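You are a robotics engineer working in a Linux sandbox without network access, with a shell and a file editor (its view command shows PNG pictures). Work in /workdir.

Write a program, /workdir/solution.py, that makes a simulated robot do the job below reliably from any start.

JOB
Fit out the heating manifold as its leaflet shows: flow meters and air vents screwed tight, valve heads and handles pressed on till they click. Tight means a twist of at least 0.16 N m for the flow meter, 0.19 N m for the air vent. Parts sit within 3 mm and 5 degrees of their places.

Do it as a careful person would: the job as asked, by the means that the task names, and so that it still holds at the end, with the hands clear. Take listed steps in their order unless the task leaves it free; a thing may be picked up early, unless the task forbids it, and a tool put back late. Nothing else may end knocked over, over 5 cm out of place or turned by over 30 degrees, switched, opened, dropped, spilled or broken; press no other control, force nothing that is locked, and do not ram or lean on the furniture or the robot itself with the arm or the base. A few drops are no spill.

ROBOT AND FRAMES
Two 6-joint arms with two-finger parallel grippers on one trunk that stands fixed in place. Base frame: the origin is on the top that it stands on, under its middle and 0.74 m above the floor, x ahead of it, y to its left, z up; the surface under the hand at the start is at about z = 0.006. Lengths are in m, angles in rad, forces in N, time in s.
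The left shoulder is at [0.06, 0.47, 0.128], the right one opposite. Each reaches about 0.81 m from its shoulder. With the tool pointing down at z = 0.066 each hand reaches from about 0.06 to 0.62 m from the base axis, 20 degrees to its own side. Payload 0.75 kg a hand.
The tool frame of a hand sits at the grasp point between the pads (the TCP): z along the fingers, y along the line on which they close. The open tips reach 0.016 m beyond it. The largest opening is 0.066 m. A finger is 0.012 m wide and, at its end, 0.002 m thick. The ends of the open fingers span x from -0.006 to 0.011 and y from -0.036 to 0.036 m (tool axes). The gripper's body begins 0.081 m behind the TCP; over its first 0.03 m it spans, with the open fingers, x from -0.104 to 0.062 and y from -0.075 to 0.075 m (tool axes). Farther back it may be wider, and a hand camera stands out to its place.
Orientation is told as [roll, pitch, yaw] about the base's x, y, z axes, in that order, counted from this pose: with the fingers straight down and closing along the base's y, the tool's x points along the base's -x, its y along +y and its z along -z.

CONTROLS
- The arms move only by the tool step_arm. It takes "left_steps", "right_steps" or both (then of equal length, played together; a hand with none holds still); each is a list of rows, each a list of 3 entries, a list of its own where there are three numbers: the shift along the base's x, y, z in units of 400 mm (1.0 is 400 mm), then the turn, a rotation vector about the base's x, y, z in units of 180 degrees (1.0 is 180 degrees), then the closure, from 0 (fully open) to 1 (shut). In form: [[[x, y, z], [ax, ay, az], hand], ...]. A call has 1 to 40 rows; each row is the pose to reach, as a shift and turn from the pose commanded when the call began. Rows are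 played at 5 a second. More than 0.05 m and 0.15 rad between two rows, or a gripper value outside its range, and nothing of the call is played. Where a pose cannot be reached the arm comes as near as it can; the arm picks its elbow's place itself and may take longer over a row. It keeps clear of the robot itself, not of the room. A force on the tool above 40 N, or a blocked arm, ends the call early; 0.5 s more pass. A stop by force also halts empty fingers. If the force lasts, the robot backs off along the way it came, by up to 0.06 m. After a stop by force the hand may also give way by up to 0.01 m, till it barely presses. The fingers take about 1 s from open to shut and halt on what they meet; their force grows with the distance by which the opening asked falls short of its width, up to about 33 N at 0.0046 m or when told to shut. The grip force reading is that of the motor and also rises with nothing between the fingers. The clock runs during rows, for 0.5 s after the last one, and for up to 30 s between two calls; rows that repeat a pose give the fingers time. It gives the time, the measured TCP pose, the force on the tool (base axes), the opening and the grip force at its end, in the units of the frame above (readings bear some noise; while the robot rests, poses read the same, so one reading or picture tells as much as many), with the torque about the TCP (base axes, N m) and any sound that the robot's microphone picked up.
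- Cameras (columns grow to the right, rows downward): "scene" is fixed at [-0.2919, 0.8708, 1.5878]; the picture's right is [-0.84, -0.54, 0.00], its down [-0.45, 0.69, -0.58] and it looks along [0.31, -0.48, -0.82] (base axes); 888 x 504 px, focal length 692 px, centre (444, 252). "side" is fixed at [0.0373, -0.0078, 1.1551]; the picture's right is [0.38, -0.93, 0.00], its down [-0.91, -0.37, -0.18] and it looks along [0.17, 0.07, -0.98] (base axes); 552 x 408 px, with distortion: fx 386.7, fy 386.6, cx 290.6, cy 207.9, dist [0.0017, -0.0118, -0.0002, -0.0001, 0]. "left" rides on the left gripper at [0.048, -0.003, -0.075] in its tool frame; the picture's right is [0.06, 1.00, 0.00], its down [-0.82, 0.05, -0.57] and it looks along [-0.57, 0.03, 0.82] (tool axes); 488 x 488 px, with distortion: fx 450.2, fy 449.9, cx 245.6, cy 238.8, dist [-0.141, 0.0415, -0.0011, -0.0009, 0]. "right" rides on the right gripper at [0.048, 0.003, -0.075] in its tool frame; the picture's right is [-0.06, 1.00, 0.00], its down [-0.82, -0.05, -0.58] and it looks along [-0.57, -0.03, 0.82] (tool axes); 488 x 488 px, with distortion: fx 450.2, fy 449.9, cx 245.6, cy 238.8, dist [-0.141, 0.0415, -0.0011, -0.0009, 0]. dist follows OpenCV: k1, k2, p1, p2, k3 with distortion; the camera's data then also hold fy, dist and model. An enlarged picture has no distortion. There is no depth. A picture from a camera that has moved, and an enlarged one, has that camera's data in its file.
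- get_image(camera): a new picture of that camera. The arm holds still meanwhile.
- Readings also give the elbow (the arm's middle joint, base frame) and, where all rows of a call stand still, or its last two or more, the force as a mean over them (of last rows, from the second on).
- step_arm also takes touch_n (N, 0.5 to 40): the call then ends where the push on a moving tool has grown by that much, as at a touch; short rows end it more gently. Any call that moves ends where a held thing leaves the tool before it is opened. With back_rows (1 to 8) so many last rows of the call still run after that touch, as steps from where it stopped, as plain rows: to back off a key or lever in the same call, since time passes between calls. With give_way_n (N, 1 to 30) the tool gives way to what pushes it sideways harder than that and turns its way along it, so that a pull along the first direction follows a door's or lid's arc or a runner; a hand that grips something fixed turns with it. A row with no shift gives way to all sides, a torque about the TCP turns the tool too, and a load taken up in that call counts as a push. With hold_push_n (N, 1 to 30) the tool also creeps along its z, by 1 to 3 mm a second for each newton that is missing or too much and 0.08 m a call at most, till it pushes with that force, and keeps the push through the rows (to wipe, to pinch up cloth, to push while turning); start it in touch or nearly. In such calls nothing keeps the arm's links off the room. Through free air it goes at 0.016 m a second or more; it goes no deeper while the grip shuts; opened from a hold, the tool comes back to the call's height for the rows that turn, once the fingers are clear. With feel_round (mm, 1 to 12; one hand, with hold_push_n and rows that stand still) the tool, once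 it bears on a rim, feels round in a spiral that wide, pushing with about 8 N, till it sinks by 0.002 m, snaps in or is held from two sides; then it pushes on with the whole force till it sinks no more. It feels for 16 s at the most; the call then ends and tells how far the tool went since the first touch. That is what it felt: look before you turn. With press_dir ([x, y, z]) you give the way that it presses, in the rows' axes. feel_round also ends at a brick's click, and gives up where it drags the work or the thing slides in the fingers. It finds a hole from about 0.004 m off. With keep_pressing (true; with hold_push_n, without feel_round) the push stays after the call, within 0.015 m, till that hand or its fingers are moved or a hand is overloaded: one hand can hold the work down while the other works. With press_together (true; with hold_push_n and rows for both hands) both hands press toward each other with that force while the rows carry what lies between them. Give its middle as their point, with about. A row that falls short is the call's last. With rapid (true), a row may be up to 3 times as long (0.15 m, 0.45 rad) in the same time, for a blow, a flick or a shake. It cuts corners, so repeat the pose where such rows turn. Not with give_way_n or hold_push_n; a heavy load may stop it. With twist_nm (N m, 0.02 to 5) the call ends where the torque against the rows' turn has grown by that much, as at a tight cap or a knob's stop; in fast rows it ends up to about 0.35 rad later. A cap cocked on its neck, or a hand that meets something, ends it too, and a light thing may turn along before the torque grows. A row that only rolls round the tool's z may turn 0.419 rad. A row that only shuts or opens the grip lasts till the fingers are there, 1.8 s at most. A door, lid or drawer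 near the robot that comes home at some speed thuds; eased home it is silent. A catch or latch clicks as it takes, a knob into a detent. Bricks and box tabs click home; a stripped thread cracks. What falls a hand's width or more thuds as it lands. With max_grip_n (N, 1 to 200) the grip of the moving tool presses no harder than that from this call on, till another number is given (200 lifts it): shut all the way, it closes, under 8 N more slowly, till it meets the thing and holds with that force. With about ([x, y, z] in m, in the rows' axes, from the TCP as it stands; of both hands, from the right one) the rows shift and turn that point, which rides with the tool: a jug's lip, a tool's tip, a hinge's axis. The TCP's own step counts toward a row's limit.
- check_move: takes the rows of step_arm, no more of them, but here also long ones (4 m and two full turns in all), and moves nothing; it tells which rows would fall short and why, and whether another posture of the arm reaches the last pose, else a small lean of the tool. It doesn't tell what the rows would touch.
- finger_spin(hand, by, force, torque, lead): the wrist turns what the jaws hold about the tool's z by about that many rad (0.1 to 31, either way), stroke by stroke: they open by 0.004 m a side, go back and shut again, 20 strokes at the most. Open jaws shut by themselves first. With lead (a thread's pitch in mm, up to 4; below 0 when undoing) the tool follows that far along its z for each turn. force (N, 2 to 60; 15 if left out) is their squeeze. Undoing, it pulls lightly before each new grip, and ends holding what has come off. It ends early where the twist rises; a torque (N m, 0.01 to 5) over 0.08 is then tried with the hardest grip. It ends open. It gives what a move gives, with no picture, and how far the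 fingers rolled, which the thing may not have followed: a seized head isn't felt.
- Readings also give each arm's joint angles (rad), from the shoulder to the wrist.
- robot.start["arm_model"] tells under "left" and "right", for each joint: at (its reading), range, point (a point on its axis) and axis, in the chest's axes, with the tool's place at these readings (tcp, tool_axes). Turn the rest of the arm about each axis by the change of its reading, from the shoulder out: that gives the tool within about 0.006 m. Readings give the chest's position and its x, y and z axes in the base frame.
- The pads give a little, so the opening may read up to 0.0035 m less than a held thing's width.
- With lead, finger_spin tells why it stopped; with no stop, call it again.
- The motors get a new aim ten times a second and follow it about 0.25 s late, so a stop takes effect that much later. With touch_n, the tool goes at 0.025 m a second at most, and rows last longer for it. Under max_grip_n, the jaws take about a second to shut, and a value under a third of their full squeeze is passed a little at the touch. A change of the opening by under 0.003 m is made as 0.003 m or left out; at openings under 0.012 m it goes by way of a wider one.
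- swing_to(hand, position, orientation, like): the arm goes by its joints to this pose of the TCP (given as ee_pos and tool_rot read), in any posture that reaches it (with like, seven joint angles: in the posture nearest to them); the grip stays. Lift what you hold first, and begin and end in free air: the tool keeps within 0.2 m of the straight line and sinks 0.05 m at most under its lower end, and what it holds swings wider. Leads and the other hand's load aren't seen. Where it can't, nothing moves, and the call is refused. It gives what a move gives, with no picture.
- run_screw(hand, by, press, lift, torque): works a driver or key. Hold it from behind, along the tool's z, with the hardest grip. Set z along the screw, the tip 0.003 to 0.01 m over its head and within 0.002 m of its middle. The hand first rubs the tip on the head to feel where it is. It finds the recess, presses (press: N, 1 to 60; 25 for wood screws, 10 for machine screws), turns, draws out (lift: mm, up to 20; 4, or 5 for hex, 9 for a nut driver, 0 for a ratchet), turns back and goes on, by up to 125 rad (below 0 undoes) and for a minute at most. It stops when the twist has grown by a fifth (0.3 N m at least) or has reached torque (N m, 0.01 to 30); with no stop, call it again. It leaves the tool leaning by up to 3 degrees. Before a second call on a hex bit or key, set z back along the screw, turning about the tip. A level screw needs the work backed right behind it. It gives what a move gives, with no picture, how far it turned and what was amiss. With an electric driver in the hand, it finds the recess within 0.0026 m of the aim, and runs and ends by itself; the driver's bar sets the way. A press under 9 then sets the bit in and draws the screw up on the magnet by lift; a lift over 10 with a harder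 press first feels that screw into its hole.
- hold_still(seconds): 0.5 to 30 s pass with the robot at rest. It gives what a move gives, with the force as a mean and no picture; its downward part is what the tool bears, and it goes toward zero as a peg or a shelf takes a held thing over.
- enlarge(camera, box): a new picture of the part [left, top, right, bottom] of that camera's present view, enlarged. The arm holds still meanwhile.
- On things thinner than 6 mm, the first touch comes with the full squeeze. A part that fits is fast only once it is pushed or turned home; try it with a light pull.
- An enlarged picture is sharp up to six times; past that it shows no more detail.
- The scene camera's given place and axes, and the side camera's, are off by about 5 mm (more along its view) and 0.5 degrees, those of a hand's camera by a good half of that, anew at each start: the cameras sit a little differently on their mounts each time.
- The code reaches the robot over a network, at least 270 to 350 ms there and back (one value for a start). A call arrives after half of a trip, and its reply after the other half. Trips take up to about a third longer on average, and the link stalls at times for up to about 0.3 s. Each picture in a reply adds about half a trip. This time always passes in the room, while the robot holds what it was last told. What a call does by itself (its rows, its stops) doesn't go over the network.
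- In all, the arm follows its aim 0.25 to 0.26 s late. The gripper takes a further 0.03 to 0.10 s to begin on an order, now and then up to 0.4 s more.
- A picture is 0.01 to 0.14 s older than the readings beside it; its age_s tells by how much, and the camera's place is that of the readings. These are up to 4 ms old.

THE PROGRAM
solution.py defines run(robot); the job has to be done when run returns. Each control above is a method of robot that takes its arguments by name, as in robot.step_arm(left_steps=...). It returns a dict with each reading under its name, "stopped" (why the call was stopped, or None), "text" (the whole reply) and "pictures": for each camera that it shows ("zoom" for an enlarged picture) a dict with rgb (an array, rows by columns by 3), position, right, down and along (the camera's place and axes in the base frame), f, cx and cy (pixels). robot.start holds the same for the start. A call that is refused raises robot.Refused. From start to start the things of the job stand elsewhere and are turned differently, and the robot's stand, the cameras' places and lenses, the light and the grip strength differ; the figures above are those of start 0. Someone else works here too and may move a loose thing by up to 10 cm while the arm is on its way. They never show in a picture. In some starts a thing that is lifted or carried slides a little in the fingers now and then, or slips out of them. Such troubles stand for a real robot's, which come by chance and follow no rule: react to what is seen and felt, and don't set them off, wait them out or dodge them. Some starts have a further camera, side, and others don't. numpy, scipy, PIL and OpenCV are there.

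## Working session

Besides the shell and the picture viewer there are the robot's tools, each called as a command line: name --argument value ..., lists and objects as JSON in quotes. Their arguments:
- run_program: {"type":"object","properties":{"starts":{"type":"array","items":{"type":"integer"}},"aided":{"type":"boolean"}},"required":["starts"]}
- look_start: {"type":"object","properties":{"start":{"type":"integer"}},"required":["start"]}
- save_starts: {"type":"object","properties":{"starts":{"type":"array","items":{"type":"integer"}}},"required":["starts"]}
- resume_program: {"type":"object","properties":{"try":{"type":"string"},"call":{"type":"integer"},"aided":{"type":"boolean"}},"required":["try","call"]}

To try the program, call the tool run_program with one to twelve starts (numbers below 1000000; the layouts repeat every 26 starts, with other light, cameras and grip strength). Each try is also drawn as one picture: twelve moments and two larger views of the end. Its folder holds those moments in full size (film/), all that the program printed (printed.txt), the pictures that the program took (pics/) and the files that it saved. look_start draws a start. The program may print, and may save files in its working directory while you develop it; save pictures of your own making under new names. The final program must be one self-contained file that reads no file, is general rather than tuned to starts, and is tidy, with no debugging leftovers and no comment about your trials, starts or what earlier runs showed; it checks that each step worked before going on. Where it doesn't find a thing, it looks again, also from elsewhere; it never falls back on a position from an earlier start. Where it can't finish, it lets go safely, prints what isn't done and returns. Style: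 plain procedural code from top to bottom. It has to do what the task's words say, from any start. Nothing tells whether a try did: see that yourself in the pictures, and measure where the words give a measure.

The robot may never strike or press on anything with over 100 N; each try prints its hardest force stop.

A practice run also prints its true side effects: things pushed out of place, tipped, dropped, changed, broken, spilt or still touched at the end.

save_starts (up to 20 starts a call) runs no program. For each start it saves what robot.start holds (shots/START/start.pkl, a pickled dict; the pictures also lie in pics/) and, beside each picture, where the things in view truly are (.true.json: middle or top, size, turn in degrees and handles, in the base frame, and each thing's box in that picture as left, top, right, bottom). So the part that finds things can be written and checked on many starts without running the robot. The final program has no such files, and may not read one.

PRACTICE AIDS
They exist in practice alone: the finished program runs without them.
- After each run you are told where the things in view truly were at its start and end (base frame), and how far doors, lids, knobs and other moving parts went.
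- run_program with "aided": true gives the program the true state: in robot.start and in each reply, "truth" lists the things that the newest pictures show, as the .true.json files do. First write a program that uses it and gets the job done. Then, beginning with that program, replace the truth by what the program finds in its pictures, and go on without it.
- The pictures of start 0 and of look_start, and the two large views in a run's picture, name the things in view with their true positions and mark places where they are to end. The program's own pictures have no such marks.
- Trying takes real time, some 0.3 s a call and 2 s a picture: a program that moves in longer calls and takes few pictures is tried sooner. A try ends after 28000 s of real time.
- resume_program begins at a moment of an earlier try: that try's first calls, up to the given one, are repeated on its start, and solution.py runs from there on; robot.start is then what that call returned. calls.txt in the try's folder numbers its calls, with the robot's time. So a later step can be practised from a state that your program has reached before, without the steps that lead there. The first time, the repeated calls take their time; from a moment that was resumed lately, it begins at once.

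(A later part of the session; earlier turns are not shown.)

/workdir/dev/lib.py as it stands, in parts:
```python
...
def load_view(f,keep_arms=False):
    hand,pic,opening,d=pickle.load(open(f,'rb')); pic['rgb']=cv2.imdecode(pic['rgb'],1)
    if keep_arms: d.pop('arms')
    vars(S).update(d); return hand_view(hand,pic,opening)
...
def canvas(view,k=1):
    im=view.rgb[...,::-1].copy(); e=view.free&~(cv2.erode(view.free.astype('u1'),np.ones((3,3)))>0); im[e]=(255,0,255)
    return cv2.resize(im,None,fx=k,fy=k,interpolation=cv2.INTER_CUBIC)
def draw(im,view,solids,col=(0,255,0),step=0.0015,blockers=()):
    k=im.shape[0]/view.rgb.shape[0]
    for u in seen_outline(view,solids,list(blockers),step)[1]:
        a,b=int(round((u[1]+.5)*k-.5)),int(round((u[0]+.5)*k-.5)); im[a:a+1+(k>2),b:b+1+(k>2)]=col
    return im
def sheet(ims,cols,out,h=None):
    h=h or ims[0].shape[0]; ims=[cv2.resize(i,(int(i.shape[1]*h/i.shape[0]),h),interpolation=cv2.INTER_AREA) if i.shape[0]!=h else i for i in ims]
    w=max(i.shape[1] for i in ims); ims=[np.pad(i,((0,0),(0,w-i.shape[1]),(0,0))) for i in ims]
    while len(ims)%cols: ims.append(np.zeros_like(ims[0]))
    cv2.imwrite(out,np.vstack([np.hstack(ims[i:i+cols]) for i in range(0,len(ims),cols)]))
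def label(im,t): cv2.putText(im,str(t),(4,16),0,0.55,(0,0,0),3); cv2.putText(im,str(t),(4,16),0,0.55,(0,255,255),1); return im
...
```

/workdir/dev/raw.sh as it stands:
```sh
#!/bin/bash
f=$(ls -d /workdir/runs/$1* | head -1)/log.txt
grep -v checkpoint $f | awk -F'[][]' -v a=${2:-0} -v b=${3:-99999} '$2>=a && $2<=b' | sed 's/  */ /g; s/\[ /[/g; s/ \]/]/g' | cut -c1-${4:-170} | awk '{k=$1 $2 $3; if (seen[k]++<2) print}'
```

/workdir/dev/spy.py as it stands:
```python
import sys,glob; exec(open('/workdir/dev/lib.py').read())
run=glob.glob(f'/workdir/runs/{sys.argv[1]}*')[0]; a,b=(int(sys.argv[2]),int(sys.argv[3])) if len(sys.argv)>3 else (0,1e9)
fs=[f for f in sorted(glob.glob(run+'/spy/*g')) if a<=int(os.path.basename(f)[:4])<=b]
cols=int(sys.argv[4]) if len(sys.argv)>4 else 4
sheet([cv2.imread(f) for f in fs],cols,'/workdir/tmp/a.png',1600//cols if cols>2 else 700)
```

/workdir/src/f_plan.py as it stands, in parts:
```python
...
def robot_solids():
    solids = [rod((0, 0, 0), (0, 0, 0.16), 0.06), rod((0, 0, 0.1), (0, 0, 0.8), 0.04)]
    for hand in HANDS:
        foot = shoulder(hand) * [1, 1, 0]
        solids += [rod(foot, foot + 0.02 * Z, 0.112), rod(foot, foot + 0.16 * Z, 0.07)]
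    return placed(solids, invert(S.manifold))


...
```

```bash
cd /workdir && cat src/k_hold.py src/f_plan.py
```

```text
# ---------------------------------------------------------------- taking and carrying parts

def find_in_hand(view, kind, grip, opening):
    """The fit of a held part that may have slid between the pads or pivoted on them; its pose is in the tool frame."""
    def merit(fit):
        moved = invert(view.tool @ grip) @ fit.pose
        return fit.share * fit.count ** 0.3 / (1 + 14 * length(moved[:3, 3]) + 0.15 * length(turn_of(moved)))

    view, axes = Record(**{**vars(view), "free": view.whole}), view.tool[:3, :3]
    fingers = [box((-0.012, 0.014), sorted(side * (opening / 2 + np.array([0.002, 0.03]))), (-0.05, 0.016)) for side in (-1, 1)]
    blockers = placed(fingers, view.tool) + fixtures()
    swung = view.tool @ shift(grip[:3, 3]) @ frame(about(1, np.linspace(-0.6, 0.6, 21))) @ frame(grip[:3, :3])
    starts = likely_poses(view, SHAPES[kind], swung, np.array(list(product(STEPS, [0], STEPS))) @ axes.T, blockers, 7)
    fit = max((fit_outline([view], SHAPES[kind], start, (0.003, 0.0007, 0.003, 0.015, 0.1, 0.015), CLOSE_REACHES, 0.0012,
                           blockers, axes) for start in [view.tool @ grip] + starts), key=merit)
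    fit.pose = invert(view.tool) @ fit.pose
    return fit


def still_held(hand):
    """Whether the fingers hold something; if they have lost their part, it is looked for."""
    if grip_width(hand) > 0.004:
        return True
    note('lost', S.heard[-1:])
    S.arms[hand].held, S.last_seen = None, tool_now(hand)[:3, 3]
    return False


def look_in_hand(hand):
    """See how the part sits in the fingers; gives whether it was made out or is merely hidden."""
    part, view = S.arms[hand].held, look(hand)
    if not still_held(hand):
        return False
    fit = find_in_hand(view, part.kind, part.grip, grip_width(hand))
    note('in hand', round(fit.share, 2), fit.count, 'd', np.round((fit.pose - part.grip)[:3, 3] * 1000, 1), np.round(np.degrees(np.cross(part.grip[:3, 2], fit.pose[:3, 2])), 1), 'at', np.round((view.tool @ fit.pose)[:3, 3] * 1000, 1), np.round(np.degrees((view.tool @ fit.pose)[:2, 2]), 1))
    note(*keep(view, placed(SHAPES[part.kind], view.tool @ fit.pose), 'held'))
    made_out = fit.count > 60 and fit.share > min(0.3 + 15 * length((fit.pose - part.grip)[:3, 3]), 0.45)
    if made_out:
        part.grip = fit.pose
    return made_out or fit.count <= 60


def check_place(view, part):
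    """Fit the part anew in a close view; gives whether it and its neighbours lie as they were thought to."""
    weigh_tints(view)
    old, count = part.pose, len(S.parts)
    fit = refit_part(part.kind, old, [view])
    note('close', round(fit.share, 2), fit.count, round(fit.odds, 2), round(fit.area, 1), np.round((fit.pose - old)[:3, 3] * 1000, 1), np.round(np.degrees(turn_of(fit.pose @ invert(old))), 1))
    note(*keep(view, placed(SHAPES[part.kind], fit.pose), 'close'))
    S.views, S.last_seen, part.pose = [view], old[:3, 3], fit.pose
    there = fit.share > (0.35 if fit.odds > 0.3 or fit.area < 2 else 0.6)
    still = length((fit.pose - old)[:3, 3]) < 0.008 and length(turn_of(fit.pose @ invert(old))) < 0.15
    part.sure = still or fit.sure
    if not there:
        strike_off(part)
    notice([view])
    return there and still and len(S.parts) == count


def pick_up(hand, part, way):
    """Take the part; gives whether it is in the hand."""
    arm, old = S.arms[hand], part.pose
    part.failures += 1
    if not (arrive(hand, way.joints[0], way.opening) and check_place(look(hand), part)):
        return False
    goal = part.pose @ invert(old) @ way.tool
    near = goal @ shift(-0.012 * Z)
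    if feel_to(hand, near, 0.01, 10, 0.004) < 0.008:
        settle(hand, near, 0.0012, 4)
        feel_to(hand, goal, 0.004, 8, 0.003)
    miss = (invert(goal) @ tool_now(hand))[:3, 3]
    note('at grasp', np.round(miss * 1000, 1))
    if miss[2] > -0.006:
        set_opening(hand, 0, max_grip_n=200)
    if miss[2] > -0.006 and grip_width(hand) > 0.004:
        part.grip, part.width = invert(tool_now(hand)) @ part.pose, way.width
        part.grip[1, 3] = (invert(goal) @ part.pose)[1, 3]
        strike_off(part)
        arm.held, S.views = part, []
        if lift_out(hand):
            return still_held(hand)
        arm.held = None
        S.parts.append(part)
    set_opening(hand, way.opening)
    glide(hand, goal @ shift(-0.055 * Z), 0.01)
    return False


def let_go(hand):
    """Open the fingers and back them away from the part."""
    set_opening(hand, opening_for(grip_width(hand), 0.012))
    S.arms[hand].held = None
    glide(hand, tool_now(hand) @ shift(-0.04 * Z), 0.01)


def set_down(hand, goal):
    """Lower the held part till it touches the bench, which should be with the tool at goal."""
    if feel_to(hand, shift(0.012 * Z) @ goal, 0.008, 5, 0.006) < 0.006:
        settle(hand, shift(0.008 * Z) @ goal, 0.002, 2)
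        feel_to(hand, shift(-0.003 * Z) @ goal, 0.003, 3, 0.006)
    S.last_seen = (tool_now(hand) @ S.arms[hand].held.grip)[:3, 3]


def lay_by(hand):
    """Leave the held part on the free bench so that it can be taken anew."""
    part = S.arms[hand].held
    way = way_to_lay_by(hand, part.kind, part.grip, part.width, lay_bys(part.kind))
    if not (way and travel(hand, way.joints[0])):
        return
    note('lay by', np.round(way.pose[:3, 3] * 1000), np.round(way.pose[:3, 2], 2), round(way.merit, 2))
    look_in_hand(hand)
    if still_held(hand):
        goal = min(way.pose @ invert(turned_about_axis(part.kind, part.grip)), key=lambda tool: length(turn_of(tool @ invert(way.tool))))
        if length(turn_of(goal @ invert(way.tool))) > 0.25:
            note('lay by anew')
            return
        set_down(hand, goal)
        pose = tool_now(hand) @ invert(goal) @ way.pose
        if pose[2, 3] > way.pose[2, 3] + 0.01:
            note('spot is blocked')
            S.blocked.append(rod(way.pose[:3, 3], pose[:3, 3], 0.05))
            glide(hand, shift(0.05 * Z) @ tool_now(hand), 0.01)
            return
        note('laid', np.round((pose - way.pose)[:3, 3] * 1000, 1))
        part.pose = frame(about(2, turn_of(pose @ invert(way.pose))[2]) @ way.pose[:3, :3], (*pose[:2, 3], way.pose[2, 3]))
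        part.failures = 0
        S.parts.append(part)
        let_go(hand)


def rid_hand(hand):
    """Free the hand of its part: lay it by, else set it down any way up, else lower it where it is."""
    arm = S.arms[hand]
    for _ in range(3):
        if arm.held and still_held(hand):
            lay_by(hand)
    if arm.held and still_held(hand):
        way = way_to_set_down(hand)
        note('set down', way and np.round(way.tool[:3, 3] * 1000))
        if way and travel(hand, way.joints[0]):
            set_down(hand, way.tool)
        else:
            tool = tool_now(hand)
            set_down(hand, shift(-carry(tool, load_balls(hand)[:, :3])[:, 2].min() * Z) @ tool)
        let_go(hand)
# ---------------------------------------------------------------- keeping clear

# The neighbouring job's things and the next bench, which are not to be touched.
NEIGHBOURS = [box((-0.067, 0.087), (-0.645, -0.407), (0, 0.027)), box((-0.15, -0.11), (-0.51, -0.425), (0, 0.027)),
              box((-0.16, 0.4), (-1.2, -0.55), (0, 0.06)), box((0.16, 0.4), (-1.0, -0.56), (0, 0.27)),
              box((-0.5, 0.6), (0.53, 1.2), (0, 0.17))]
LEAFLET_SLOPE = np.array([0.134, 0, 0.265])


def leaflet_solids():
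    """The leaflet, from the middle of its lower front edge."""
    side = [(0, 0), (0.193, 0), LEAFLET_SLOPE[[0, 2]]]
    return [prism(side, 0.21, spin(np.pi / 2 * X), "white")]


def solids_of(parts):
    return [solid for part in parts for solid in placed(SHAPES[part.kind], part.pose)]


def part_solids(but=None):
    return solids_of(part for part in S.parts if part is not but)


def robot_solids():
    solids = [rod((0, 0, 0), (0, 0, 0.16), 0.06), rod((0, 0, 0.1), (0, 0, 0.8), 0.04)]
    for hand in HANDS:
        foot = shoulder(hand) * [1, 1, 0]
        solids += [rod(foot, foot + 0.02 * Z, 0.112), rod(foot, foot + 0.16 * Z, 0.07)]
    return placed(solids, invert(S.manifold))


def fixtures(but=None):
    fitted = solids_of(seat for seat in S.seats if seat.state != "empty" and seat is not but)
    return MANIFOLD + fitted + NEIGHBOURS + placed(leaflet_solids(), S.leaflet) + robot_solids()


def obstacles(but=None):
    return fixtures(but) + part_solids(but)


def arm_balls(hand, joints, opening, load=np.zeros((0, 4))):
    """Centres (for each set of joints) and radii of balls that cover fingers, load, gripper and forearm."""
    arm = S.arms[hand]
    tool, elbow = linkage(hand, joints + arm.offsets)
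    tool, elbow = arm.base @ tool, carry(arm.base, elbow)
    local = np.vstack([np.insert(finger_points(opening).reshape(-1, 3), 3, 0, 1), load, PALM])
    centres = local[:, :3] @ np.swapaxes(tool[:, :3, :3], 1, 2) + tool[:, None, :3, 3]
    wrist, along = centres[:, -1:], np.linspace(0.14, 1, 7)[:, None]
    return np.concatenate([centres, wrist + along * (elbow[:, None] - wrist)], 1), np.append(local[:, 3], [0.042] * 7)


def clearance(hand, joints, opening, solids, load=np.zeros((0, 4)), table=0.0, far=0.05):
    """For each set of joints, the least distance to the solids and the table (plus table), up to far."""
    if not len(joints):
        return np.zeros(0)
    centres, radii = arm_balls(hand, joints, opening, load)
    gaps = np.minimum(centres[..., 2] - radii + table, far).min(1)
    groups = np.array_split(np.argsort(centres[0] @ (centres[0, -8] - centres[0, 0])), 8)
    spans = [(corners.min(0) - far, corners.max(0) + far) for corners in map(corners_of, solids)]
    for group in groups:
        points, size = centres[:, group], radii[group]
        lows, highs = (points - size[:, None]).min(1), (points + size[:, None]).max(1)
        overlaps = ((highs[:, None] > np.array(spans)[:, 0]) & (lows[:, None] < np.array(spans)[:, 1])).all(-1)
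        for k in np.nonzero(overlaps.any(0))[0]:
            near = overlaps[:, k] & (gaps > -0.02)
            gaps[near] = np.minimum(gaps[near], (distance_to(solids[k], points[near]) - size).min(1))
    return gaps


def part_balls(kind, pose):
    rims = [corners_of(s).reshape(-1, 2, 3)[::1 + (s.corners is None)] for s in SHAPES[kind]]
    points = [np.linspace(rim[:, 0], rim[:, 1], 2 + int(s.half / 0.005)).reshape(-1, 3) for s, rim in zip(SHAPES[kind], rims)]
    return np.insert(carry(pose, np.vstack(points)), 3, 0, 1)


def pivoted(grip, angle):
    """The grip after the part has turned about the line between the pads."""
    return spin(angle * Y, np.array([PAD_X, 0, min(grip[2, 3], FINGER[0, 0] - 0.004)])) @ grip


def load_balls(hand, angle=0.0):
    part = S.arms[hand].held
    return np.zeros((0, 4)) if part is None else part_balls(part.kind, pivoted(part.grip, angle))


def between(a, b, step=0.03):
    return np.linspace(a, b, 2 + int(np.abs(b - a).max() / step))


def raised(hand, joints, height, inward=0.0):
    """The same wrist angles, with the wrist higher and nearer to its shoulder."""
    pose = linkage(hand, joints)[0]
    wrist = pose[:3, 3] - HAND * pose[:3, 2] - shoulder(hand)
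    reach = min(length(wrist[:2]) - inward, np.sqrt(max(0.585 ** 2 - (wrist[2] + height) ** 2, 0.01)))
    pose[:3, 3] += height * Z + unit(wrist * [1, 1, 0]) * (max(reach, 0.15) - length(wrist[:2]))
    return np.append(solve_linkage(hand, pose, 1)[:3], joints[3:])


def route(hand, start, goal, margin=0.03):
    """Joint waypoints from start to goal that keep well clear of everything, else the least tight ones, or None."""
    solids, load, opening, tight = obstacles(), load_balls(hand), grip_width(hand), []
    ends = clearance(hand, np.array([start, goal]), opening, solids, load)
    for height, inward in product((0, 0.05, 0.1, 0.16, 0.24), (0, 0.1, 0.2)):
        stops = [start, raised(hand, start, height, inward), raised(hand, goal, height, inward), goal]
        path = np.vstack([between(a, b) for a, b in zip(stops, stops[1:])])
        tips, gaps = linkage(hand, path)[0][:, :3, 3], clearance(hand, path, opening, solids, load)
        spare = gaps - np.minimum(margin, (ends[:, None] - 0.003 + 0.2 * length(tips - tips[[0, -1], None])).min(0))
        if spare.min() > 0:
            return path
        if spare.min() > -0.01 and gaps.min() > min(ends.min() - 0.003, 0.005):
            tight.append((spare.min(), path))
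    return max(tight, key=lambda option: option[0])[1] if tight else None


def roomiest(hand, asides, ways, far, angles):
    """Of the moves by an aside and then far along a way, the one that leaves fingers and load the most room.

    The load may pivot by one of the angles where it has to. Gives the least room, the tool's path and the pivot.
    """
    tool, steps = tool_now(hand), np.linspace(0, far, 1 + round(far / 0.01))[:, None]
    moves = np.array([aside + steps * way for aside, way in product(asides, ways)])
    paths = frame(np.broadcast_to(tool[:3, :3], (*moves.shape, 3)), tool[:3, 3] + moves)
    joints, solids = joints_for(hand, paths, bend_now(hand)), obstacles()
    gaps = np.array([clearance(hand, joints.reshape(-1, 6), grip_width(hand), solids, load_balls(hand, angle), far=0.008)
                     - 0.003 * abs(angle) for angle in angles]).reshape(-1, *moves.shape[:2])
    room = np.where(reachable(joints), gaps.max(0), -0.05)
    best = (room[:, 1:].min(1) + room.mean(1) + 0.03 * moves[:, -1, 2] - 0.02 * length(moves[:, 0])).argmax()
    forced = np.array(angles)[gaps[:, best].argmax(0)][gaps[0, best] < -0.002]
    return room[best, 1:].min(), paths[best], max(forced, key=abs, default=0.0)


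def lift_out(hand):
    """Lift the hand and its load out of a tight place; gives whether they came free, else they go back."""
    tool, part = tool_now(hand), S.arms[hand].held
    ways = [unit(np.array([x, y, 1]) - back * tool[:3, 2]) for back, x, y in product((0, 0.6, 3), (0, -0.3, 0.3), (0, -0.3, 0.3))]
    room, path, angle = roomiest(hand, [np.zeros(3)], ways, 0.06, [0.0])
    if room < 0 and part:
        asides = np.array(list(product(np.linspace(-0.008, 0.008, 7), np.linspace(-0.024, 0.024, 9), [0.005])))
        room, path, angle = roomiest(hand, asides, ways[::9], 0.09, [0.0, -0.35, 0.35, -0.7, 0.7, -1.05, 1.05])
        note('tight lift', round(room * 1000, 1), np.round((path[[0, -1]] - tool)[:, :3, 3].ravel() * 1000), angle)
        feel_to(hand, path[0], 0.005, 12, 0.004)
        settle(hand, path[0], 0.001, 4)
    if feel_to(hand, path[-1], 0.008, 22, 0.012) > 0.025 and grip_width(hand) > 0.004:
        note('jammed')
        glide(hand, path[0], 0.005)
        glide(hand, tool, 0.005)
        return False
    if part:
        part.grip = pivoted(part.grip, angle)
    return True


def travel(hand, goal):
    """Take the arm through free air to these joint readings; gives whether it got there."""
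    path = route(hand, joints_now(hand), goal)
    if path is None and clearance(hand, joints_now(hand)[None], grip_width(hand), obstacles(), load_balls(hand))[0] < 0.03:
        lift_out(hand)
        path = route(hand, joints_now(hand), goal)
    if path is None:
        note('no route', hand, joints_now(hand), goal)
        return False
    S.arms[hand].trim = np.zeros(6)
    return not follow(hand, path)["stopped"] and np.abs(joints_now(hand) - goal).max() < 0.15


def park(hand):
    return np.abs(joints_now(hand) - PARK).max() < 0.1 or travel(hand, PARK)


def arrive(hand, joints, opening):
    """Park the other arm, go there and have the empty fingers at this opening; gives whether that worked."""
    if S.arms[hand].held:
        return False
    if opening < grip_width(hand) - 0.002:
        set_opening(hand, opening)
    if not (park(HANDS[hand == "left"]) and travel(hand, joints)):
        return False
    if opening > grip_width(hand) + 0.002:
        set_opening(hand, opening)
    return True
```

View /workdir/runs/040_start73/film.png

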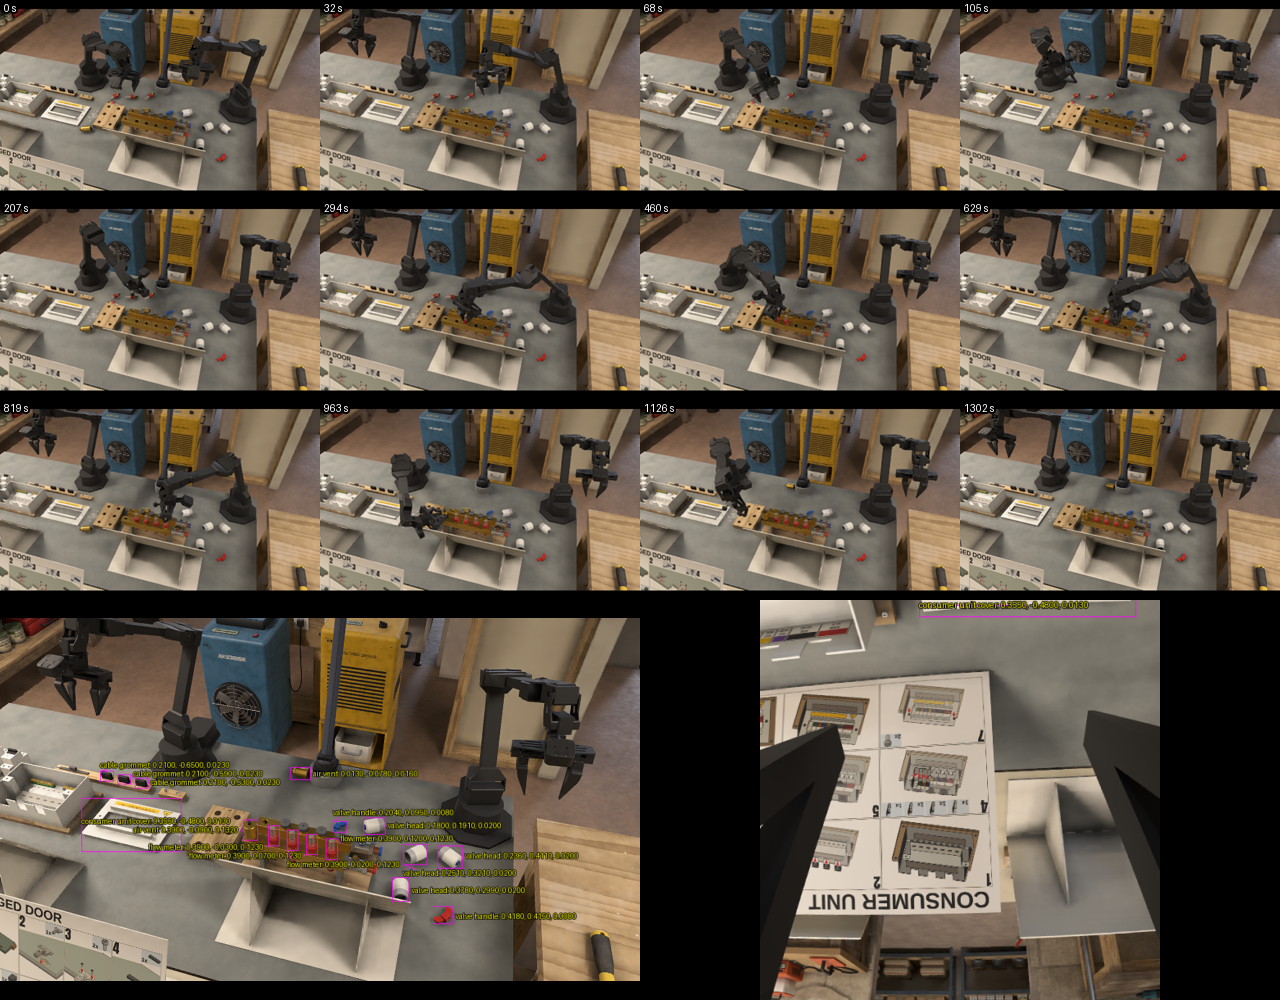

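```bash
cd /workdir && cat dev/lib.py src/x_dev.py; ls runs/040_start73/states | tail -5; ls runs/040_start73/film; dev/raw.sh 040_start73 574 580 200
```

```text
import glob,pickle,sys,os,json,time
for _f in sorted(glob.glob('/workdir/src/[a-w]_*.py')): exec(compile(open(_f).read(),_f,'exec'))
np.set_printoptions(precision=4,suppress=True,linewidth=220)
def note(*a): print(*a)
def checkpoint(*a): pass
def load_view(f,keep_arms=False):
    hand,pic,opening,d=pickle.load(open(f,'rb')); pic['rgb']=cv2.imdecode(pic['rgb'],1)
    if keep_arms: d.pop('arms')
    vars(S).update(d); return hand_view(hand,pic,opening)
def load_pic(f):
    p=json.load(open(f[:-4]+'.json'))
    for k in ('position','right','down','along','dist'):
        if k in p: p[k]=np.array(p[k],float)
    p['rgb']=cv2.imread(f)[...,::-1].copy(); return p
def canvas(view,k=1):
    im=view.rgb[...,::-1].copy(); e=view.free&~(cv2.erode(view.free.astype('u1'),np.ones((3,3)))>0); im[e]=(255,0,255)
    return cv2.resize(im,None,fx=k,fy=k,interpolation=cv2.INTER_CUBIC)
def draw(im,view,solids,col=(0,255,0),step=0.0015,blockers=()):
    k=im.shape[0]/view.rgb.shape[0]
    for u in seen_outline(view,solids,list(blockers),step)[1]:
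        a,b=int(round((u[1]+.5)*k-.5)),int(round((u[0]+.5)*k-.5)); im[a:a+1+(k>2),b:b+1+(k>2)]=col
    return im
def sheet(ims,cols,out,h=None):
    h=h or ims[0].shape[0]; ims=[cv2.resize(i,(int(i.shape[1]*h/i.shape[0]),h),interpolation=cv2.INTER_AREA) if i.shape[0]!=h else i for i in ims]
    w=max(i.shape[1] for i in ims); ims=[np.pad(i,((0,0),(0,w-i.shape[1]),(0,0))) for i in ims]
    while len(ims)%cols: ims.append(np.zeros_like(ims[0]))
    cv2.imwrite(out,np.vstack([np.hstack(ims[i:i+cols]) for i in range(0,len(ims),cols)]))
def label(im,t): cv2.putText(im,str(t),(4,16),0,0.55,(0,0,0),3); cv2.putText(im,str(t),(4,16),0,0.55,(0,255,255),1); return im
def load_state(run,n=None):
    run=glob.glob(f'/workdir/runs/{run}*')[0]
    f=f'{run}/states/{n:04d}.pkl' if n is not None else sorted(glob.glob(run+'/states/*.pkl'))[-1]
    d,_=pickle.load(open(f,'rb')); vars(S).clear(); vars(S).update(d); S.views=[]; S.known_merits={}
    print(np.round(S.manifold[:2,3],3),np.round(turn_of(S.manifold),3),[np.round(invert(a.base)[:2,3],3) for a in S.arms.values()]); S.manifold[:3, 3] = np.mean([invert(S.arms[hand].base)[:3, 3] for hand in HANDS], 0)
    S.blocked=getattr(S,"blocked",[])
    for p in S.parts: p.sure=getattr(p,"sure",True)
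    if not hasattr(S,'seats'): S.heard=[]; S.seats=[Record(kind=kind,pose=pose,state="empty") for kind in HOMES for pose in HOMES[kind]]
import pickle, os, time
np.set_printoptions(precision=4, suppress=True, linewidth=220)
LOG = open('log.txt', 'a'); NCALL = [0]; NPIC = [0]; ACT = ['left']
def note(*a):
    print(f'[{NCALL[0]}]', *a, file=LOG, flush=True)
def say(*a):
    print(f'[{NCALL[0]}]', *a); note(*a)
_call = call
def call(name, **k):
    os.makedirs('states', exist_ok=True); save_state(f'states/{NCALL[0]:04d}')
    NCALL[0] += 1
    r = _call(name, **k)
    if r.get('pictures'): NPIC[0] += 1
    extra = {a: b for a, b in r.items() if a not in S.robot.start and 'joints allow' not in a and a not in ('truth', 'pictures', 'stops so far') and 'mean force' not in a and 'stopped in' not in a}
    short = {a: (len(b) if 'steps' in a else b) for a, b in k.items() if a not in ('position', 'orientation', 'like')}
    h = ACT[0] = k.get('hand') or ('left' if 'left_steps' in k else 'right' if 'right_steps' in k else ACT[0])
    st = '' if 'left_ee_pos' not in r else f"p={np.round(tool_now(h)[:3,3]*1000,1)} F={r[h+'_wrist_force']} T={r[h+'_ft_torque']} w={r[h+'_grip_width']} ff={r[h+'_finger_force']}"
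    note('  >', name, short, st, 'STOPPED ' + str(r['stopped'])[:90] if r.get('stopped') else '', extra or '', f'pic {NPIC[0]}' if r.get('pictures') else '')
    if 'truth' in r: S.truth = r['truth']
    return r
def save_state(name):
    d = {k: v for k, v in vars(S).items() if k not in ('robot', 'views', 'fixed', 'truth')}
    d['last'] = {k: x for k, x in S.last.items() if k != 'pictures'}
    pickle.dump((d, NCALL[0]), open(name + '.pkl', 'wb'))
def load_state(robot, path):
    d, NCALL[0] = pickle.load(open(path, 'rb')); vars(S).update(d); S.robot = robot; S.views = []
    S.known_merits = {}
    S.blocked = getattr(S, "blocked", [])
    for p in S.parts: p.sure = getattr(p, "sure", True)
    if not hasattr(S, 'seats'): S.heard = []; S.seats = [Record(kind=kind, pose=pose, state="empty") for kind in HOMES for pose in HOMES[kind]]
_hand_view = hand_view
def hand_view(hand, picture, opening):
    v = _hand_view(hand, picture, opening)
    os.makedirs('views', exist_ok=True)
    d = {k: x for k, x in vars(S).items() if k not in ('robot', 'last', 'arms', 'views', 'fixed', 'truth')}
    d['arms'] = {h: Record(**{k: x for k, x in vars(a).items() if k != 'sightings'}) for h, a in S.arms.items()}
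    d['last'] = {k: x for k, x in S.last.items() if k != 'pictures'}
    pickle.dump((hand, {k: (cv2.imencode('.png', x)[1] if k == 'rgb' else x) for k, x in picture.items()}, opening, d), open(f'views/{NCALL[0]:04d}.pkl', 'wb'))
    return v
def checkpoint(name=''):
    os.makedirs('states', exist_ok=True); save_state(f'states/{NCALL[0]:04d}'); note('checkpoint', name)
def keep(view, solids, tag=''):
    im = view.rgb[..., ::-1].copy()
    for u in seen_outline(view, solids, [], 0.0012)[1]: im[int(u[1] + .5), int(u[0] + .5)] = (0, 255, 0)
    e = view.free & ~(cv2.erode(view.free.astype('u1'), np.ones((3, 3))) > 0); im[e] = (255, 0, 255)
    cv2.putText(im, f'{NCALL[0]} {tag}', (4, 22), 0, 0.8, (0, 255, 255), 2); os.makedirs('spy', exist_ok=True); cv2.imwrite(f'spy/{NCALL[0]:04d}_h.jpg', im)
    return ()
_note = note
def note(*a):
    if a: _note(*a)


def off_perch(hand, seat):
    return (tool_now(hand) @ S.arms[hand].held.grip - perch_of(seat))[:3, 3]
0660.pkl
0661.pkl
0662.pkl
0663.pkl
0664.pkl
00_0s.png
01_32s.png
02_68s.png
03_105s.png
04_207s.png
05_294s.png
06_460s.png
07_629s.png
08_819s.png
09_963s.png
10_1126s.png
11_1302s.png
[574] > step_arm {'right_steps': 11, 'touch_n': 22} p=[-120.3 -87.4 74.3] F=[-0.5, -0.4, -4.0] T=[0.09, -0.02, -0.01] w=0.0308 ff=33.0 
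[575] > hold_still {'seconds': 0.5} p=[-120.5 -86.9 75.6] F=[0.7, 0.7, -4.5] T=[0.09, -0.07, -0.02] w=0.0308 ff=32.7 
[576] > get_image {'camera': 'right'} {'taken': ''} pic 67
[576] in hand 0.7 423 d [0.6 0.1 -0.7] [0. 0.4 -0.] at [-118.6 -92.8 69.2] [-9. 56.6]
[577] > step_arm {'right_steps': 28} p=[-46.2 -144.4 155.2] F=[0.1, 1.1, -1.5] T=[0.07, -0.01, -0.01] w=0.0 ff=25.4 STOPPED stopped in row 28 (right hand): the held thing left the tool; the commanded 
[578] > swing_to {'hand': 'right'} p=[-46.1 -144.4 155.] F=[-1.4, -1.3, 0.0] T=[0.09, 0.13, 0.02] w=0.0 ff=25.2 
[578] lost ['thud']
[579] > step_arm {'right_steps': 20} p=[-137. -229.4 143.9] F=[-2.2, -3.2, -0.9] T=[-0.04, -0.06, -0.08] w=0.0 ff=25.5 
[580] > step_arm {'right_steps': 1} p=[-136.3 -228.5 144.1] F=[0.2, -1.9, -1.3] T=[-0.08, 0.08, -0.01] w=0.066 ff=0.0 
```

```bash
cd /workdir && cat src/c_arms.py src/e_motion.py src/b_models.py
```

```text
# ---------------------------------------------------------------- the arms

SIDE = {"left": -1.0, "right": 1.0}
UPPER_ARM, UPPER_BEND, FOREARM, HAND = np.hypot(0.3, 0.05955), np.arctan2(0.05955, 0.3), 0.3, 0.1997
JOINT_LOW = np.array([-1.0, -1.3, 0.34, -2.95, -1.75, -2.95])
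JOINT_HIGH = np.array([1.31, 1.17, 2.65, 2.95, 2.12, 2.95])
JOINT_ROOM = np.array([0.06, 0.08, 0.36, 0.25, 0.12, 0.25])  # how far from these it is best to keep
FRICTION = np.array([4.7, 11.7, 7.5, 1.5, 1.5, 6.0]) * 1e-3  # by how much each joint trails its aim
STIFFNESS = np.array([230, 230, 230, 60, 60, 6])  # N m / rad
DOWN = np.diag([-1.0, 1, -1])
OPEN = 0.066
PAD_X = 0.002  # the pads' middle in the tool frame
# A finger's cross-sections in the tool frame: z, x from, x to, inner face, outer face (from its pad).
FINGER = np.array([(0.016, -0.004, 0.0095, 0, 0.002), (0.0, -0.009, 0.013, 0.0, 0.009),
                   (-0.03, -0.0205, 0.0195, 0.002, 0.022), (-0.053, -0.028, 0.028, 0.005, 0.028),
                   (-0.075, -0.028, 0.028, 0.006, 0.028)])
# Balls (x, y, z, radius) that cover the gripper's body, cameras and wrist.
PALM = np.array([(x, y, -0.09, 0.015) for x in (-0.008, 0.019) for y in np.linspace(-0.063, 0.063, 7)]
                + [(x, y, z, 0.018) for x, z in ((-0.065, -0.128), (-0.098, -0.113)) for y in (-0.012, 0.012)]
                + [(0.052, 0, -0.083, 0.016), (-0.008, 0, -0.118, 0.036), (-0.003, 0, -0.16, 0.033), (0, 0, -0.2, 0.04)])


def about(axis, angles):
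    """Rotation matrices about one coordinate axis."""
    i, j = (axis + 1) % 3, (axis + 2) % 3
    rot = np.zeros(np.shape(angles) + (3, 3))
    rot[..., axis, axis], rot[..., i, i], rot[..., j, j] = 1, np.cos(angles), np.cos(angles)
    rot[..., j, i], rot[..., i, j] = np.sin(angles), -np.sin(angles)
    return rot


def shoulder(hand):
    return np.array([0.06, -0.47 * SIDE[hand], 0.128])


def linkage(hand, joints):
    """Tool pose and elbow in the robot's own frame, for one or many sets of joint angles."""
    q, side = np.moveaxis(joints, -1, 0), SIDE[hand]
    heading = about(2, side * q[0])
    elbow = shoulder(hand) + (heading @ about(1, q[1] + UPPER_BEND))[..., 2] * UPPER_ARM
    forearm = heading @ about(1, q[1] + q[2])
    rot = forearm @ about(2, side * q[3]) @ about(1, q[4]) @ about(2, side * q[5])
    return frame(rot, elbow + forearm[..., 2] * FOREARM + rot[..., 2] * HAND), elbow


def solve_linkage(hand, poses, bend):
    """Joint angles for poses in the robot's own frame, the wrist bent down (+1) or up (-1)."""
    rot, side = poses[..., :3, :3], SIDE[hand]
    wrist = poses[..., :3, 3] - rot[..., 2] * HAND - shoulder(hand)
    heading = np.arctan2(wrist[..., 1], wrist[..., 0])
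    fold = np.arccos(np.clip((length(wrist) ** 2 - UPPER_ARM ** 2 - FOREARM ** 2) / (2 * UPPER_ARM * FOREARM), -1, 1))
    lean = (np.arctan2(length(wrist[..., :2]), wrist[..., 2])
            - np.arctan2(FOREARM * np.sin(fold), UPPER_ARM + FOREARM * np.cos(fold)))
    n = np.swapaxes(about(2, heading) @ about(1, lean + fold), -1, -2) @ rot
    return np.stack([side * heading, lean - UPPER_BEND, fold + UPPER_BEND,
                     side * np.arctan2(bend * n[..., 1, 2], bend * n[..., 0, 2]),
                     bend * np.arccos(np.clip(n[..., 2, 2], -1, 1)),
                     side * np.arctan2(bend * n[..., 2, 1], -bend * n[..., 2, 0])], -1)


def tool_at(hand, joints):
    """Where the tool truly is when the joints read like this."""
    arm = S.arms[hand]
    return arm.base @ linkage(hand, joints + arm.offsets)[0]


def joints_for(hand, poses, bend=1):
    arm = S.arms[hand]
    return solve_linkage(hand, invert(arm.base) @ poses, bend) - arm.offsets


def reachable(joints):
    """Within the joints' ranges, and neither elbow nor wrist straight."""
    return ((joints > JOINT_LOW) & (joints < JOINT_HIGH)).all(-1) & (np.abs(joints[..., 4]) > 0.28)


def read_pose(hand, reply):
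    return frame(Rotation.from_euler("xyz", reply[hand + "_tool_rot"]).as_matrix() @ DOWN, reply[hand + "_ee_pos"])


def bend_now(hand):
    return 1 if S.last[hand + "_joint angles"][5] > 0 else -1


def joints_now(hand):
    return solve_linkage(hand, read_pose(hand, S.last), bend_now(hand))


def grip_width(hand):
    return S.last[hand + "_grip_width"]


def tool_now(hand):
    return tool_at(hand, joints_now(hand))


def sag(hand, joints):
    """By how much gravity leaves the joints past their aim."""
    pose = linkage(hand, joints)[0]
    reach = length((pose[..., :3, 3] - 0.11 * pose[..., :3, 2] - shoulder(hand))[..., :2])
    return 0.04 * reach[..., None] * np.eye(6)[1] + 0.010 * np.eye(6)[2]


def finger_points(opening, count=11):
    z = np.linspace(FINGER[0, 0], FINGER[-1, 0], count)
    x0, x1, inner, outer = (np.interp(-z, -FINGER[:, 0], FINGER[:, k]) for k in range(1, 5))
    return np.array([np.column_stack([x0 + t * (x1 - x0), side * (opening / 2 + face), z])
                     for side in (-1, 1) for t in (0, 0.5, 1) for face in (inner, outer)]).reshape(2, -1, 3)


# ---------------------------------------------------------------- moving

def call(name, **arguments):
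    reply = getattr(S.robot, name)(**arguments)
    if "left_ee_pos" in reply:
        S.last = reply
    if reply.get("heard"):
        S.heard.append(str(reply["heard"]))
    return reply


def look(hand):
    """A view from the hand's camera, taken once the arm has come to rest."""
    call("hold_still", seconds=0.5)
    return hand_view(hand, call("get_image", camera=hand)["pictures"][hand], grip_width(hand))


def swing(hand, joints):
    arm = S.arms[hand]
    arm.aim = linkage(hand, joints - sag(hand, joints) + arm.trim)[0]
    call("swing_to", hand=hand, position=arm.aim[:3, 3].tolist(), like=np.insert(joints, 2, 0).tolist(),
         orientation=Rotation.from_matrix(arm.aim[:3, :3] @ DOWN).as_euler("xyz").tolist())


def relax(hand):
    """Aim the arm at where it is. After a stop or a push the robot does not tell its aim."""
    try:
        swing(hand, joints_now(hand))
    except S.robot.Refused:
        note('relax refused')
        S.arms[hand].trim = np.zeros(6)


def play(hand, aims, **options):
    """Send poses in the robot's own frame as rows; gives the reply."""
    arm = S.arms[hand]
    for first in range(0, len(aims), 40):
        batch = aims[first:first + 40]
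        rows = [[((aim[:3, 3] - arm.aim[:3, 3]) / 0.4).tolist(),
                 (turn_of(aim[:3, :3] @ arm.aim[:3, :3].T) / np.pi).tolist(), arm.closure] for aim in batch]
        reply = call("step_arm", **{hand + "_steps": rows}, **options)
        arm.aim = batch[-1]
        if reply["stopped"] or "hold_push_n" in options or "out of reach" in reply["text"]:
            relax(hand)
            break
    return reply


def follow(hand, path, stride=0.04, **options):
    """Move along a path of joint readings, allowing for sag and friction."""
    arm, path = S.arms[hand], np.array(path)
    travel = path[-1] - path[max(len(path) - 2, 0)]
    arm.way = np.where(np.abs(travel) > 0.002, np.sign(travel), arm.way)
    aims = np.vstack([solve_linkage(hand, arm.aim, bend_now(hand)),
                      path[1:] - sag(hand, path[1:]) + arm.trim + 0.6 * FRICTION * arm.way])
    fine = linkage(hand, np.vstack([np.linspace(a, b, 2 + int(np.abs(b - a).max() / 0.004))[1:]
                                    for a, b in zip(aims, aims[1:])]))[0]
    fine = np.concatenate([arm.aim[None], fine])
    cost = np.cumsum(np.maximum(length(np.diff(fine[:, :3, 3], axis=0)) / stride,
                                length(turn_of(fine[1:] @ invert(fine[:-1]))) / 0.135))
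    count = int(cost[-1] + 1 + min(cost[-1], 3))
    pace = np.minimum(np.arange(count, 0, -1) / 4, 1) ** 1.5
    rows = np.append(np.searchsorted(cost, cost[-1] * np.cumsum(pace)[:-1] / pace.sum()), len(cost) - 1)
    return play(hand, list(fine[1:][rows]), **options)


def straight(start, end, step=0.008):
    """Poses along a straight line, both ends included."""
    rotation = turn_of(end[:3, :3] @ start[:3, :3].T)
    t = np.linspace(0, 1, 2 + int(max(length(end[:3, 3] - start[:3, 3]), 0.15 * length(rotation)) / step))[:, None]
    return frame(turn(t * rotation) @ start[:3, :3], start[:3, 3] + t * (end[:3, 3] - start[:3, 3]))


def glide(hand, goal, stride=0.02, **options):
    return follow(hand, joints_for(hand, straight(tool_now(hand), goal), bend_now(hand)), stride, **options)


def feel_to(hand, goal, stride, force, slack):
    """Glide toward goal till the tool is within slack of it or barred; gives how far it is short.

    The joints' friction feigns a touch as they set off, so they are set going first, and a stop is tried again.
    """
    for attempt in range(4):
        start = tool_now(hand)
        glide(hand, straight(start, goal, 0.0025)[1])
        stopped = glide(hand, goal, stride, touch_n=force)["stopped"]
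        moved, short = (length((tool_now(hand) - pose)[:3, 3]) for pose in (start, goal))
        if not stopped or short < slack or attempt and moved < 0.0015:
            break
        note('early touch', round(short * 1000, 1))
    return short


def settle(hand, goal, within=0.0012, tries=6, tip=np.zeros(3)):
    """Correct the aim till the tool's point tip is where goal puts it; gives the miss that is left."""
    arm, wanted = S.arms[hand], joints_for(hand, goal, bend_now(hand))
    for left in range(tries, -1, -1):
        pose = tool_now(hand)
        miss = max(length((carry(pose, tip) - carry(goal, tip)) * [1, 1, 0.5]), 0.06 * length(turn_of(invert(goal) @ pose)))
        if miss < within or not left:
            return miss
        error = np.clip(wanted - joints_now(hand), -0.03, 0.03)
        arm.trim = np.clip(arm.trim + 0.8 * error, -0.04, 0.04)
        follow(hand, [wanted - error, wanted])


def set_opening(hand, opening, **options):
    arm = S.arms[hand]
    arm.closure = float(np.clip(1 - opening / OPEN, 0, 1))
    return play(hand, [arm.aim], **options)


def pointing(pos, heading=0.0, tilt=0.0):
    """The tool at pos, its fingers tilted from straight down toward heading, its camera behind them."""
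    return frame(turn(heading * Z) @ turn(-tilt * Y) @ DOWN, pos)


# ---------------------------------------------------------------- the manifold and its parts

FLOW, RETURN = np.array([0.045, 0, 0.108]), np.array([-0.045, 0, 0.074])  # middle of each bar's top
PORTS_Y, VENT_Y, STEM_Y = (-0.075, -0.025, 0.025, 0.075), -0.135, 0.1354
BOARD_TOP, RACK_TOP = 0.012, 0.028
METER_HOLES = [np.array([x, y, RACK_TOP]) for x in (-0.08, -0.02) for y in (-0.235, -0.295)]
VENT_HOLES = [np.array([0.042, y, RACK_TOP]) for y in (-0.235, -0.295)]


def manifold_solids():
    solids = [box((-0.075, 0.075), (-0.165, 0.175), (0, BOARD_TOP), "wood"),
              box((-0.108, 0.07), (-0.323, -0.207), (0, RACK_TOP), "wood")]
    solids += [rod(p, p, 0.0097) for p in METER_HOLES] + [rod(p, p, 0.0067) for p in VENT_HOLES]
    for top, colour in ((FLOW, "red"), (RETURN, "blue")):
        across = (-0.0169, 0.0169)
        bar = [box(across, (-0.155, 0.1075), (-0.033, 0), "brass"),
               box((-0.0170, -0.0169), (0.044, 0.0985), (-0.025, -0.0087), colour),
               box(across, (0.094, 0.106), (BOARD_TOP - top[2], -0.033)),
               box(across, (-0.111, -0.099), (BOARD_TOP - top[2], -0.033)),
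               rod(VENT_Y * Y, VENT_Y * Y, 0.008),
               box((-0.0035, 0.0035), (STEM_Y - 0.005, STEM_Y + 0.005), (0.005, 0.015)),
               rod((0, STEM_Y, 0.001), (0, STEM_Y, 0.005), 0.01),
               rod((0, 0.1075, -0.0165), (0, 0.165, -0.0165), 0.0175, None, False),
               rod((0, 0.165, -0.0165), (0, 0.181, -0.0165), 0.011, None, False),
               rod((0, 0.181, -0.0165), (0, 0.188, -0.0165), 0.0124, colour)]
        bar += [rod((0, y, -0.051), (0, y, -0.033), 0.01, colour, False) for y in PORTS_Y]
        solids += placed(bar, shift(top))
    spigot = lathe((0, 0.0055, 0.016, None, False), (0.0055, 0.0163, 0.014), (0.0163, 0.0205, 0.0018))
    for y in PORTS_Y:
        solids += [rod(FLOW + y * Y, FLOW + y * Y, 0.0095)] + placed(spigot, shift(RETURN + y * Y))
    return solids


def handle_solids(colour):
    wing = [(0.0093, -0.0088), (0.0246, -0.0056), (0.0281, -0.0015), (0.0276, 0.0113), (0.0224, 0.013), (0.0093, 0.0037)]
    wings = [prism(wing, 0.003, spin(a * Z) @ spin(np.pi / 2 * X), colour) for a in (0, np.pi)]
    return [box((-0.0093, 0.0093), (-0.0078, 0.0078), (-0.013, 0.004), colour), rod(0.004 * Z, 0.0052 * Z, 0.0036, "grey")] + wings


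MANIFOLD = manifold_solids()
SHAPES = {
    "flow meter": lathe((-0.0385, -0.0234, 0.0039, "dark"), (-0.0234, -0.015, 0.009, "brass"),
                        (-0.015, -0.0114, 0.013, "brass"), (-0.0114, 0.0053, 0.01315, "red"),
                        (0.0053, 0.0377, 0.007, "clear"), (0.0377, 0.039, 0.0055, "clear", False)),
    "air vent": lathe((-0.033, -0.024, 0.0068, "brass"), (-0.024, -0.0175, 0.0095, "brass", False),
                      (-0.0175, -0.015, 0.014, "brass", False), (-0.015, 0.0173, 0.016, "brass"),
                      (0.0173, 0.0238, 0.017, "brass"), (0.0238, 0.0251, 0.0158, "brass"), (0.0251, 0.033, 0.0044, "dark")),
    "valve head": lathe((-0.0275, -0.0115, 0.0198, "grey"), (-0.0275, -0.0275, 0.0152, "grey"),
                        (-0.0115, 0.0221, 0.020, "white"), (0.0221, 0.025, 0.0165, "white", False),
                        (0.025, 0.0275, 0.008, "blue")),
    "red handle": handle_solids("red"),
    "blue handle": handle_solids("blue"),
}
# Where the middle of each part sits when it is home, in the leaflet's order.
HOMES = {
    "flow meter": [shift(FLOW + y * Y + 0.015 * Z) for y in PORTS_Y],
    "air vent": [shift(top + VENT_Y * Y + 0.024 * Z) for top in (FLOW, RETURN)],
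    "valve head": [shift(RETURN + y * Y + 0.0335 * Z) for y in PORTS_Y],
    "red handle": [shift(FLOW + STEM_Y * Y + 0.018 * Z) @ spin(np.pi / 2 * Z)],
    "blue handle": [shift(RETURN + STEM_Y * Y + 0.018 * Z) @ spin(np.pi / 2 * Z)],
}


def is_handle(kind):
    return kind.endswith("handle")
```

```bash
cd /workdir && python3 -c "
import cv2,glob
im=cv2.imread('runs/040_start73/film/11_1302s.png'); print(im.shape)
cv2.imwrite('tmp/a.png',cv2.resize(im[100:300,330:560],None,fx=4,fy=4,interpolation=cv2.INTER_CUBIC))
"; ls runs/040_start73/spy | tail -20; python3 dev/spy.py 040_start73 585 600 4; cp tmp/a.png tmp/b.png;python3 -c "
import cv2,glob
im=cv2.imread('/workdir/runs/040_start73/film/11_1302s.png'); print(im.shape)
cv2.imwrite('/workdir/tmp/a.png',cv2.resize(im[100:300,330:560],None,fx=4,fy=4,interpolation=cv2.INTER_CUBIC))
"; ls runs/040_start73/views | tail -30
```

```text
(400, 640, 3)
0317_h.jpg
0364_h.jpg
0374_h.jpg
0377_h.jpg
0390_h.jpg
0393_h.jpg
0403_h.jpg
0406_h.jpg
0410_h.jpg
0423_h.jpg
0429_h.jpg
0481_h.jpg
0490_h.jpg
0493_h.jpg
0497_h.jpg
0507_h.jpg
0511_h.jpg
0518_h.jpg
0566_h.jpg
0576_h.jpg
(400, 640, 3)
0518.pkl
0566.pkl
0576.pkl
0582.pkl
0585.pkl
0588.pkl
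0591.pkl
0594.pkl
0597.pkl
0600.pkl
0603.pkl
0606.pkl
0609.pkl
0612.pkl
0615.pkl
0618.pkl
0623.pkl
0626.pkl
0629.pkl
0633.pkl
0636.pkl
0639.pkl
0642.pkl
0645.pkl
0648.pkl
0651.pkl
0654.pkl
0657.pkl
0661.pkl
0664.pklTraceback (most recent call last):
  File "/workdir/dev/spy.py", line 5, in <module>
    sheet([cv2.imread(f) for f in fs],cols,'/workdir/tmp/a.png',1600//cols if cols>2 else 700)
    ~~~~~^^^^^^^^^^^^^^^^^^^^^^^^^^^^^^^^^^^^^^^^^^^^^^^^^^^^^^^^^^^^^^^^^^^^^^^^^^^^^^^^^^^^^
  File "<string>", line 25, in sheet
ValueError: max() iterable argument is empty
```

View /workdir/tmp/a.png

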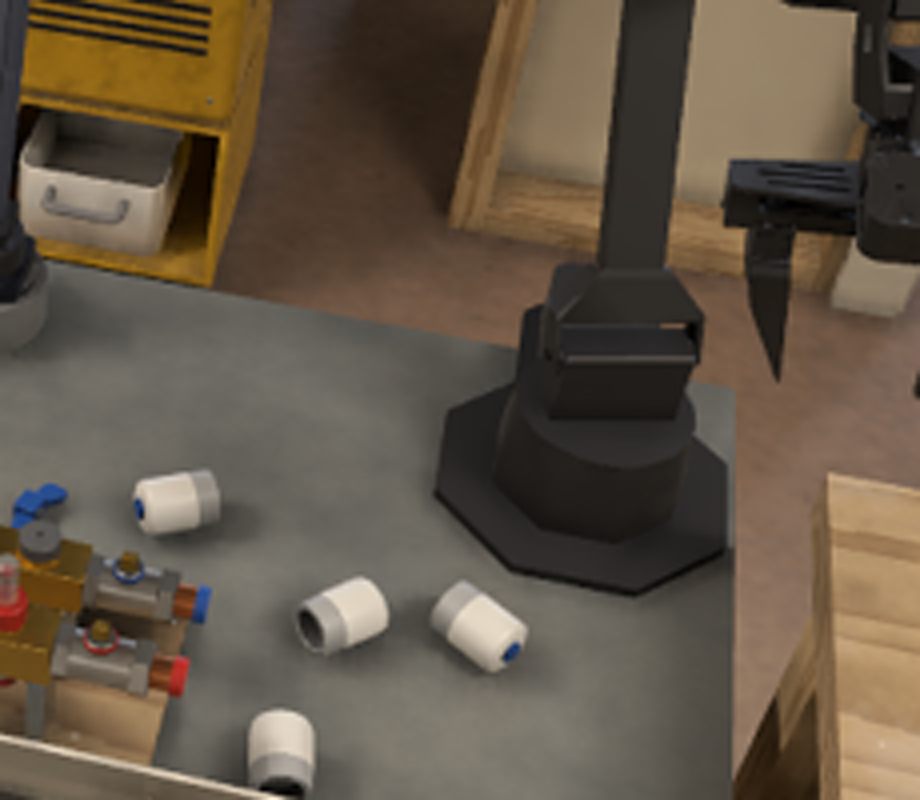

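```bash
cd /workdir && cat > tmp/p1.py <<'E'
exec(open('/workdir/dev/lib.py').read())
ims=[]
for n in (588,591,594,629):
    v=load_view(f'/workdir/runs/040_start73/views/{n:04d}.pkl')
    im=canvas(v,1); draw(im,v,robot_solids()[:2]); ims.append(label(im,n))
im=cv2.imread('runs/040_start73/film/11_1302s.png')
ims.append(cv2.resize(im[0:240,200:440],(488,488),interpolation=cv2.INTER_CUBIC))
im=cv2.imread('start0/pics/000_scene.png'); ims.append(cv2.resize(im,(860,488)))
sheet(ims[:4],4,'tmp/a.png'); sheet(ims[4:],2,'tmp/b.png')
E
python3 tmp/p1.py
```

```text
(no output)
```

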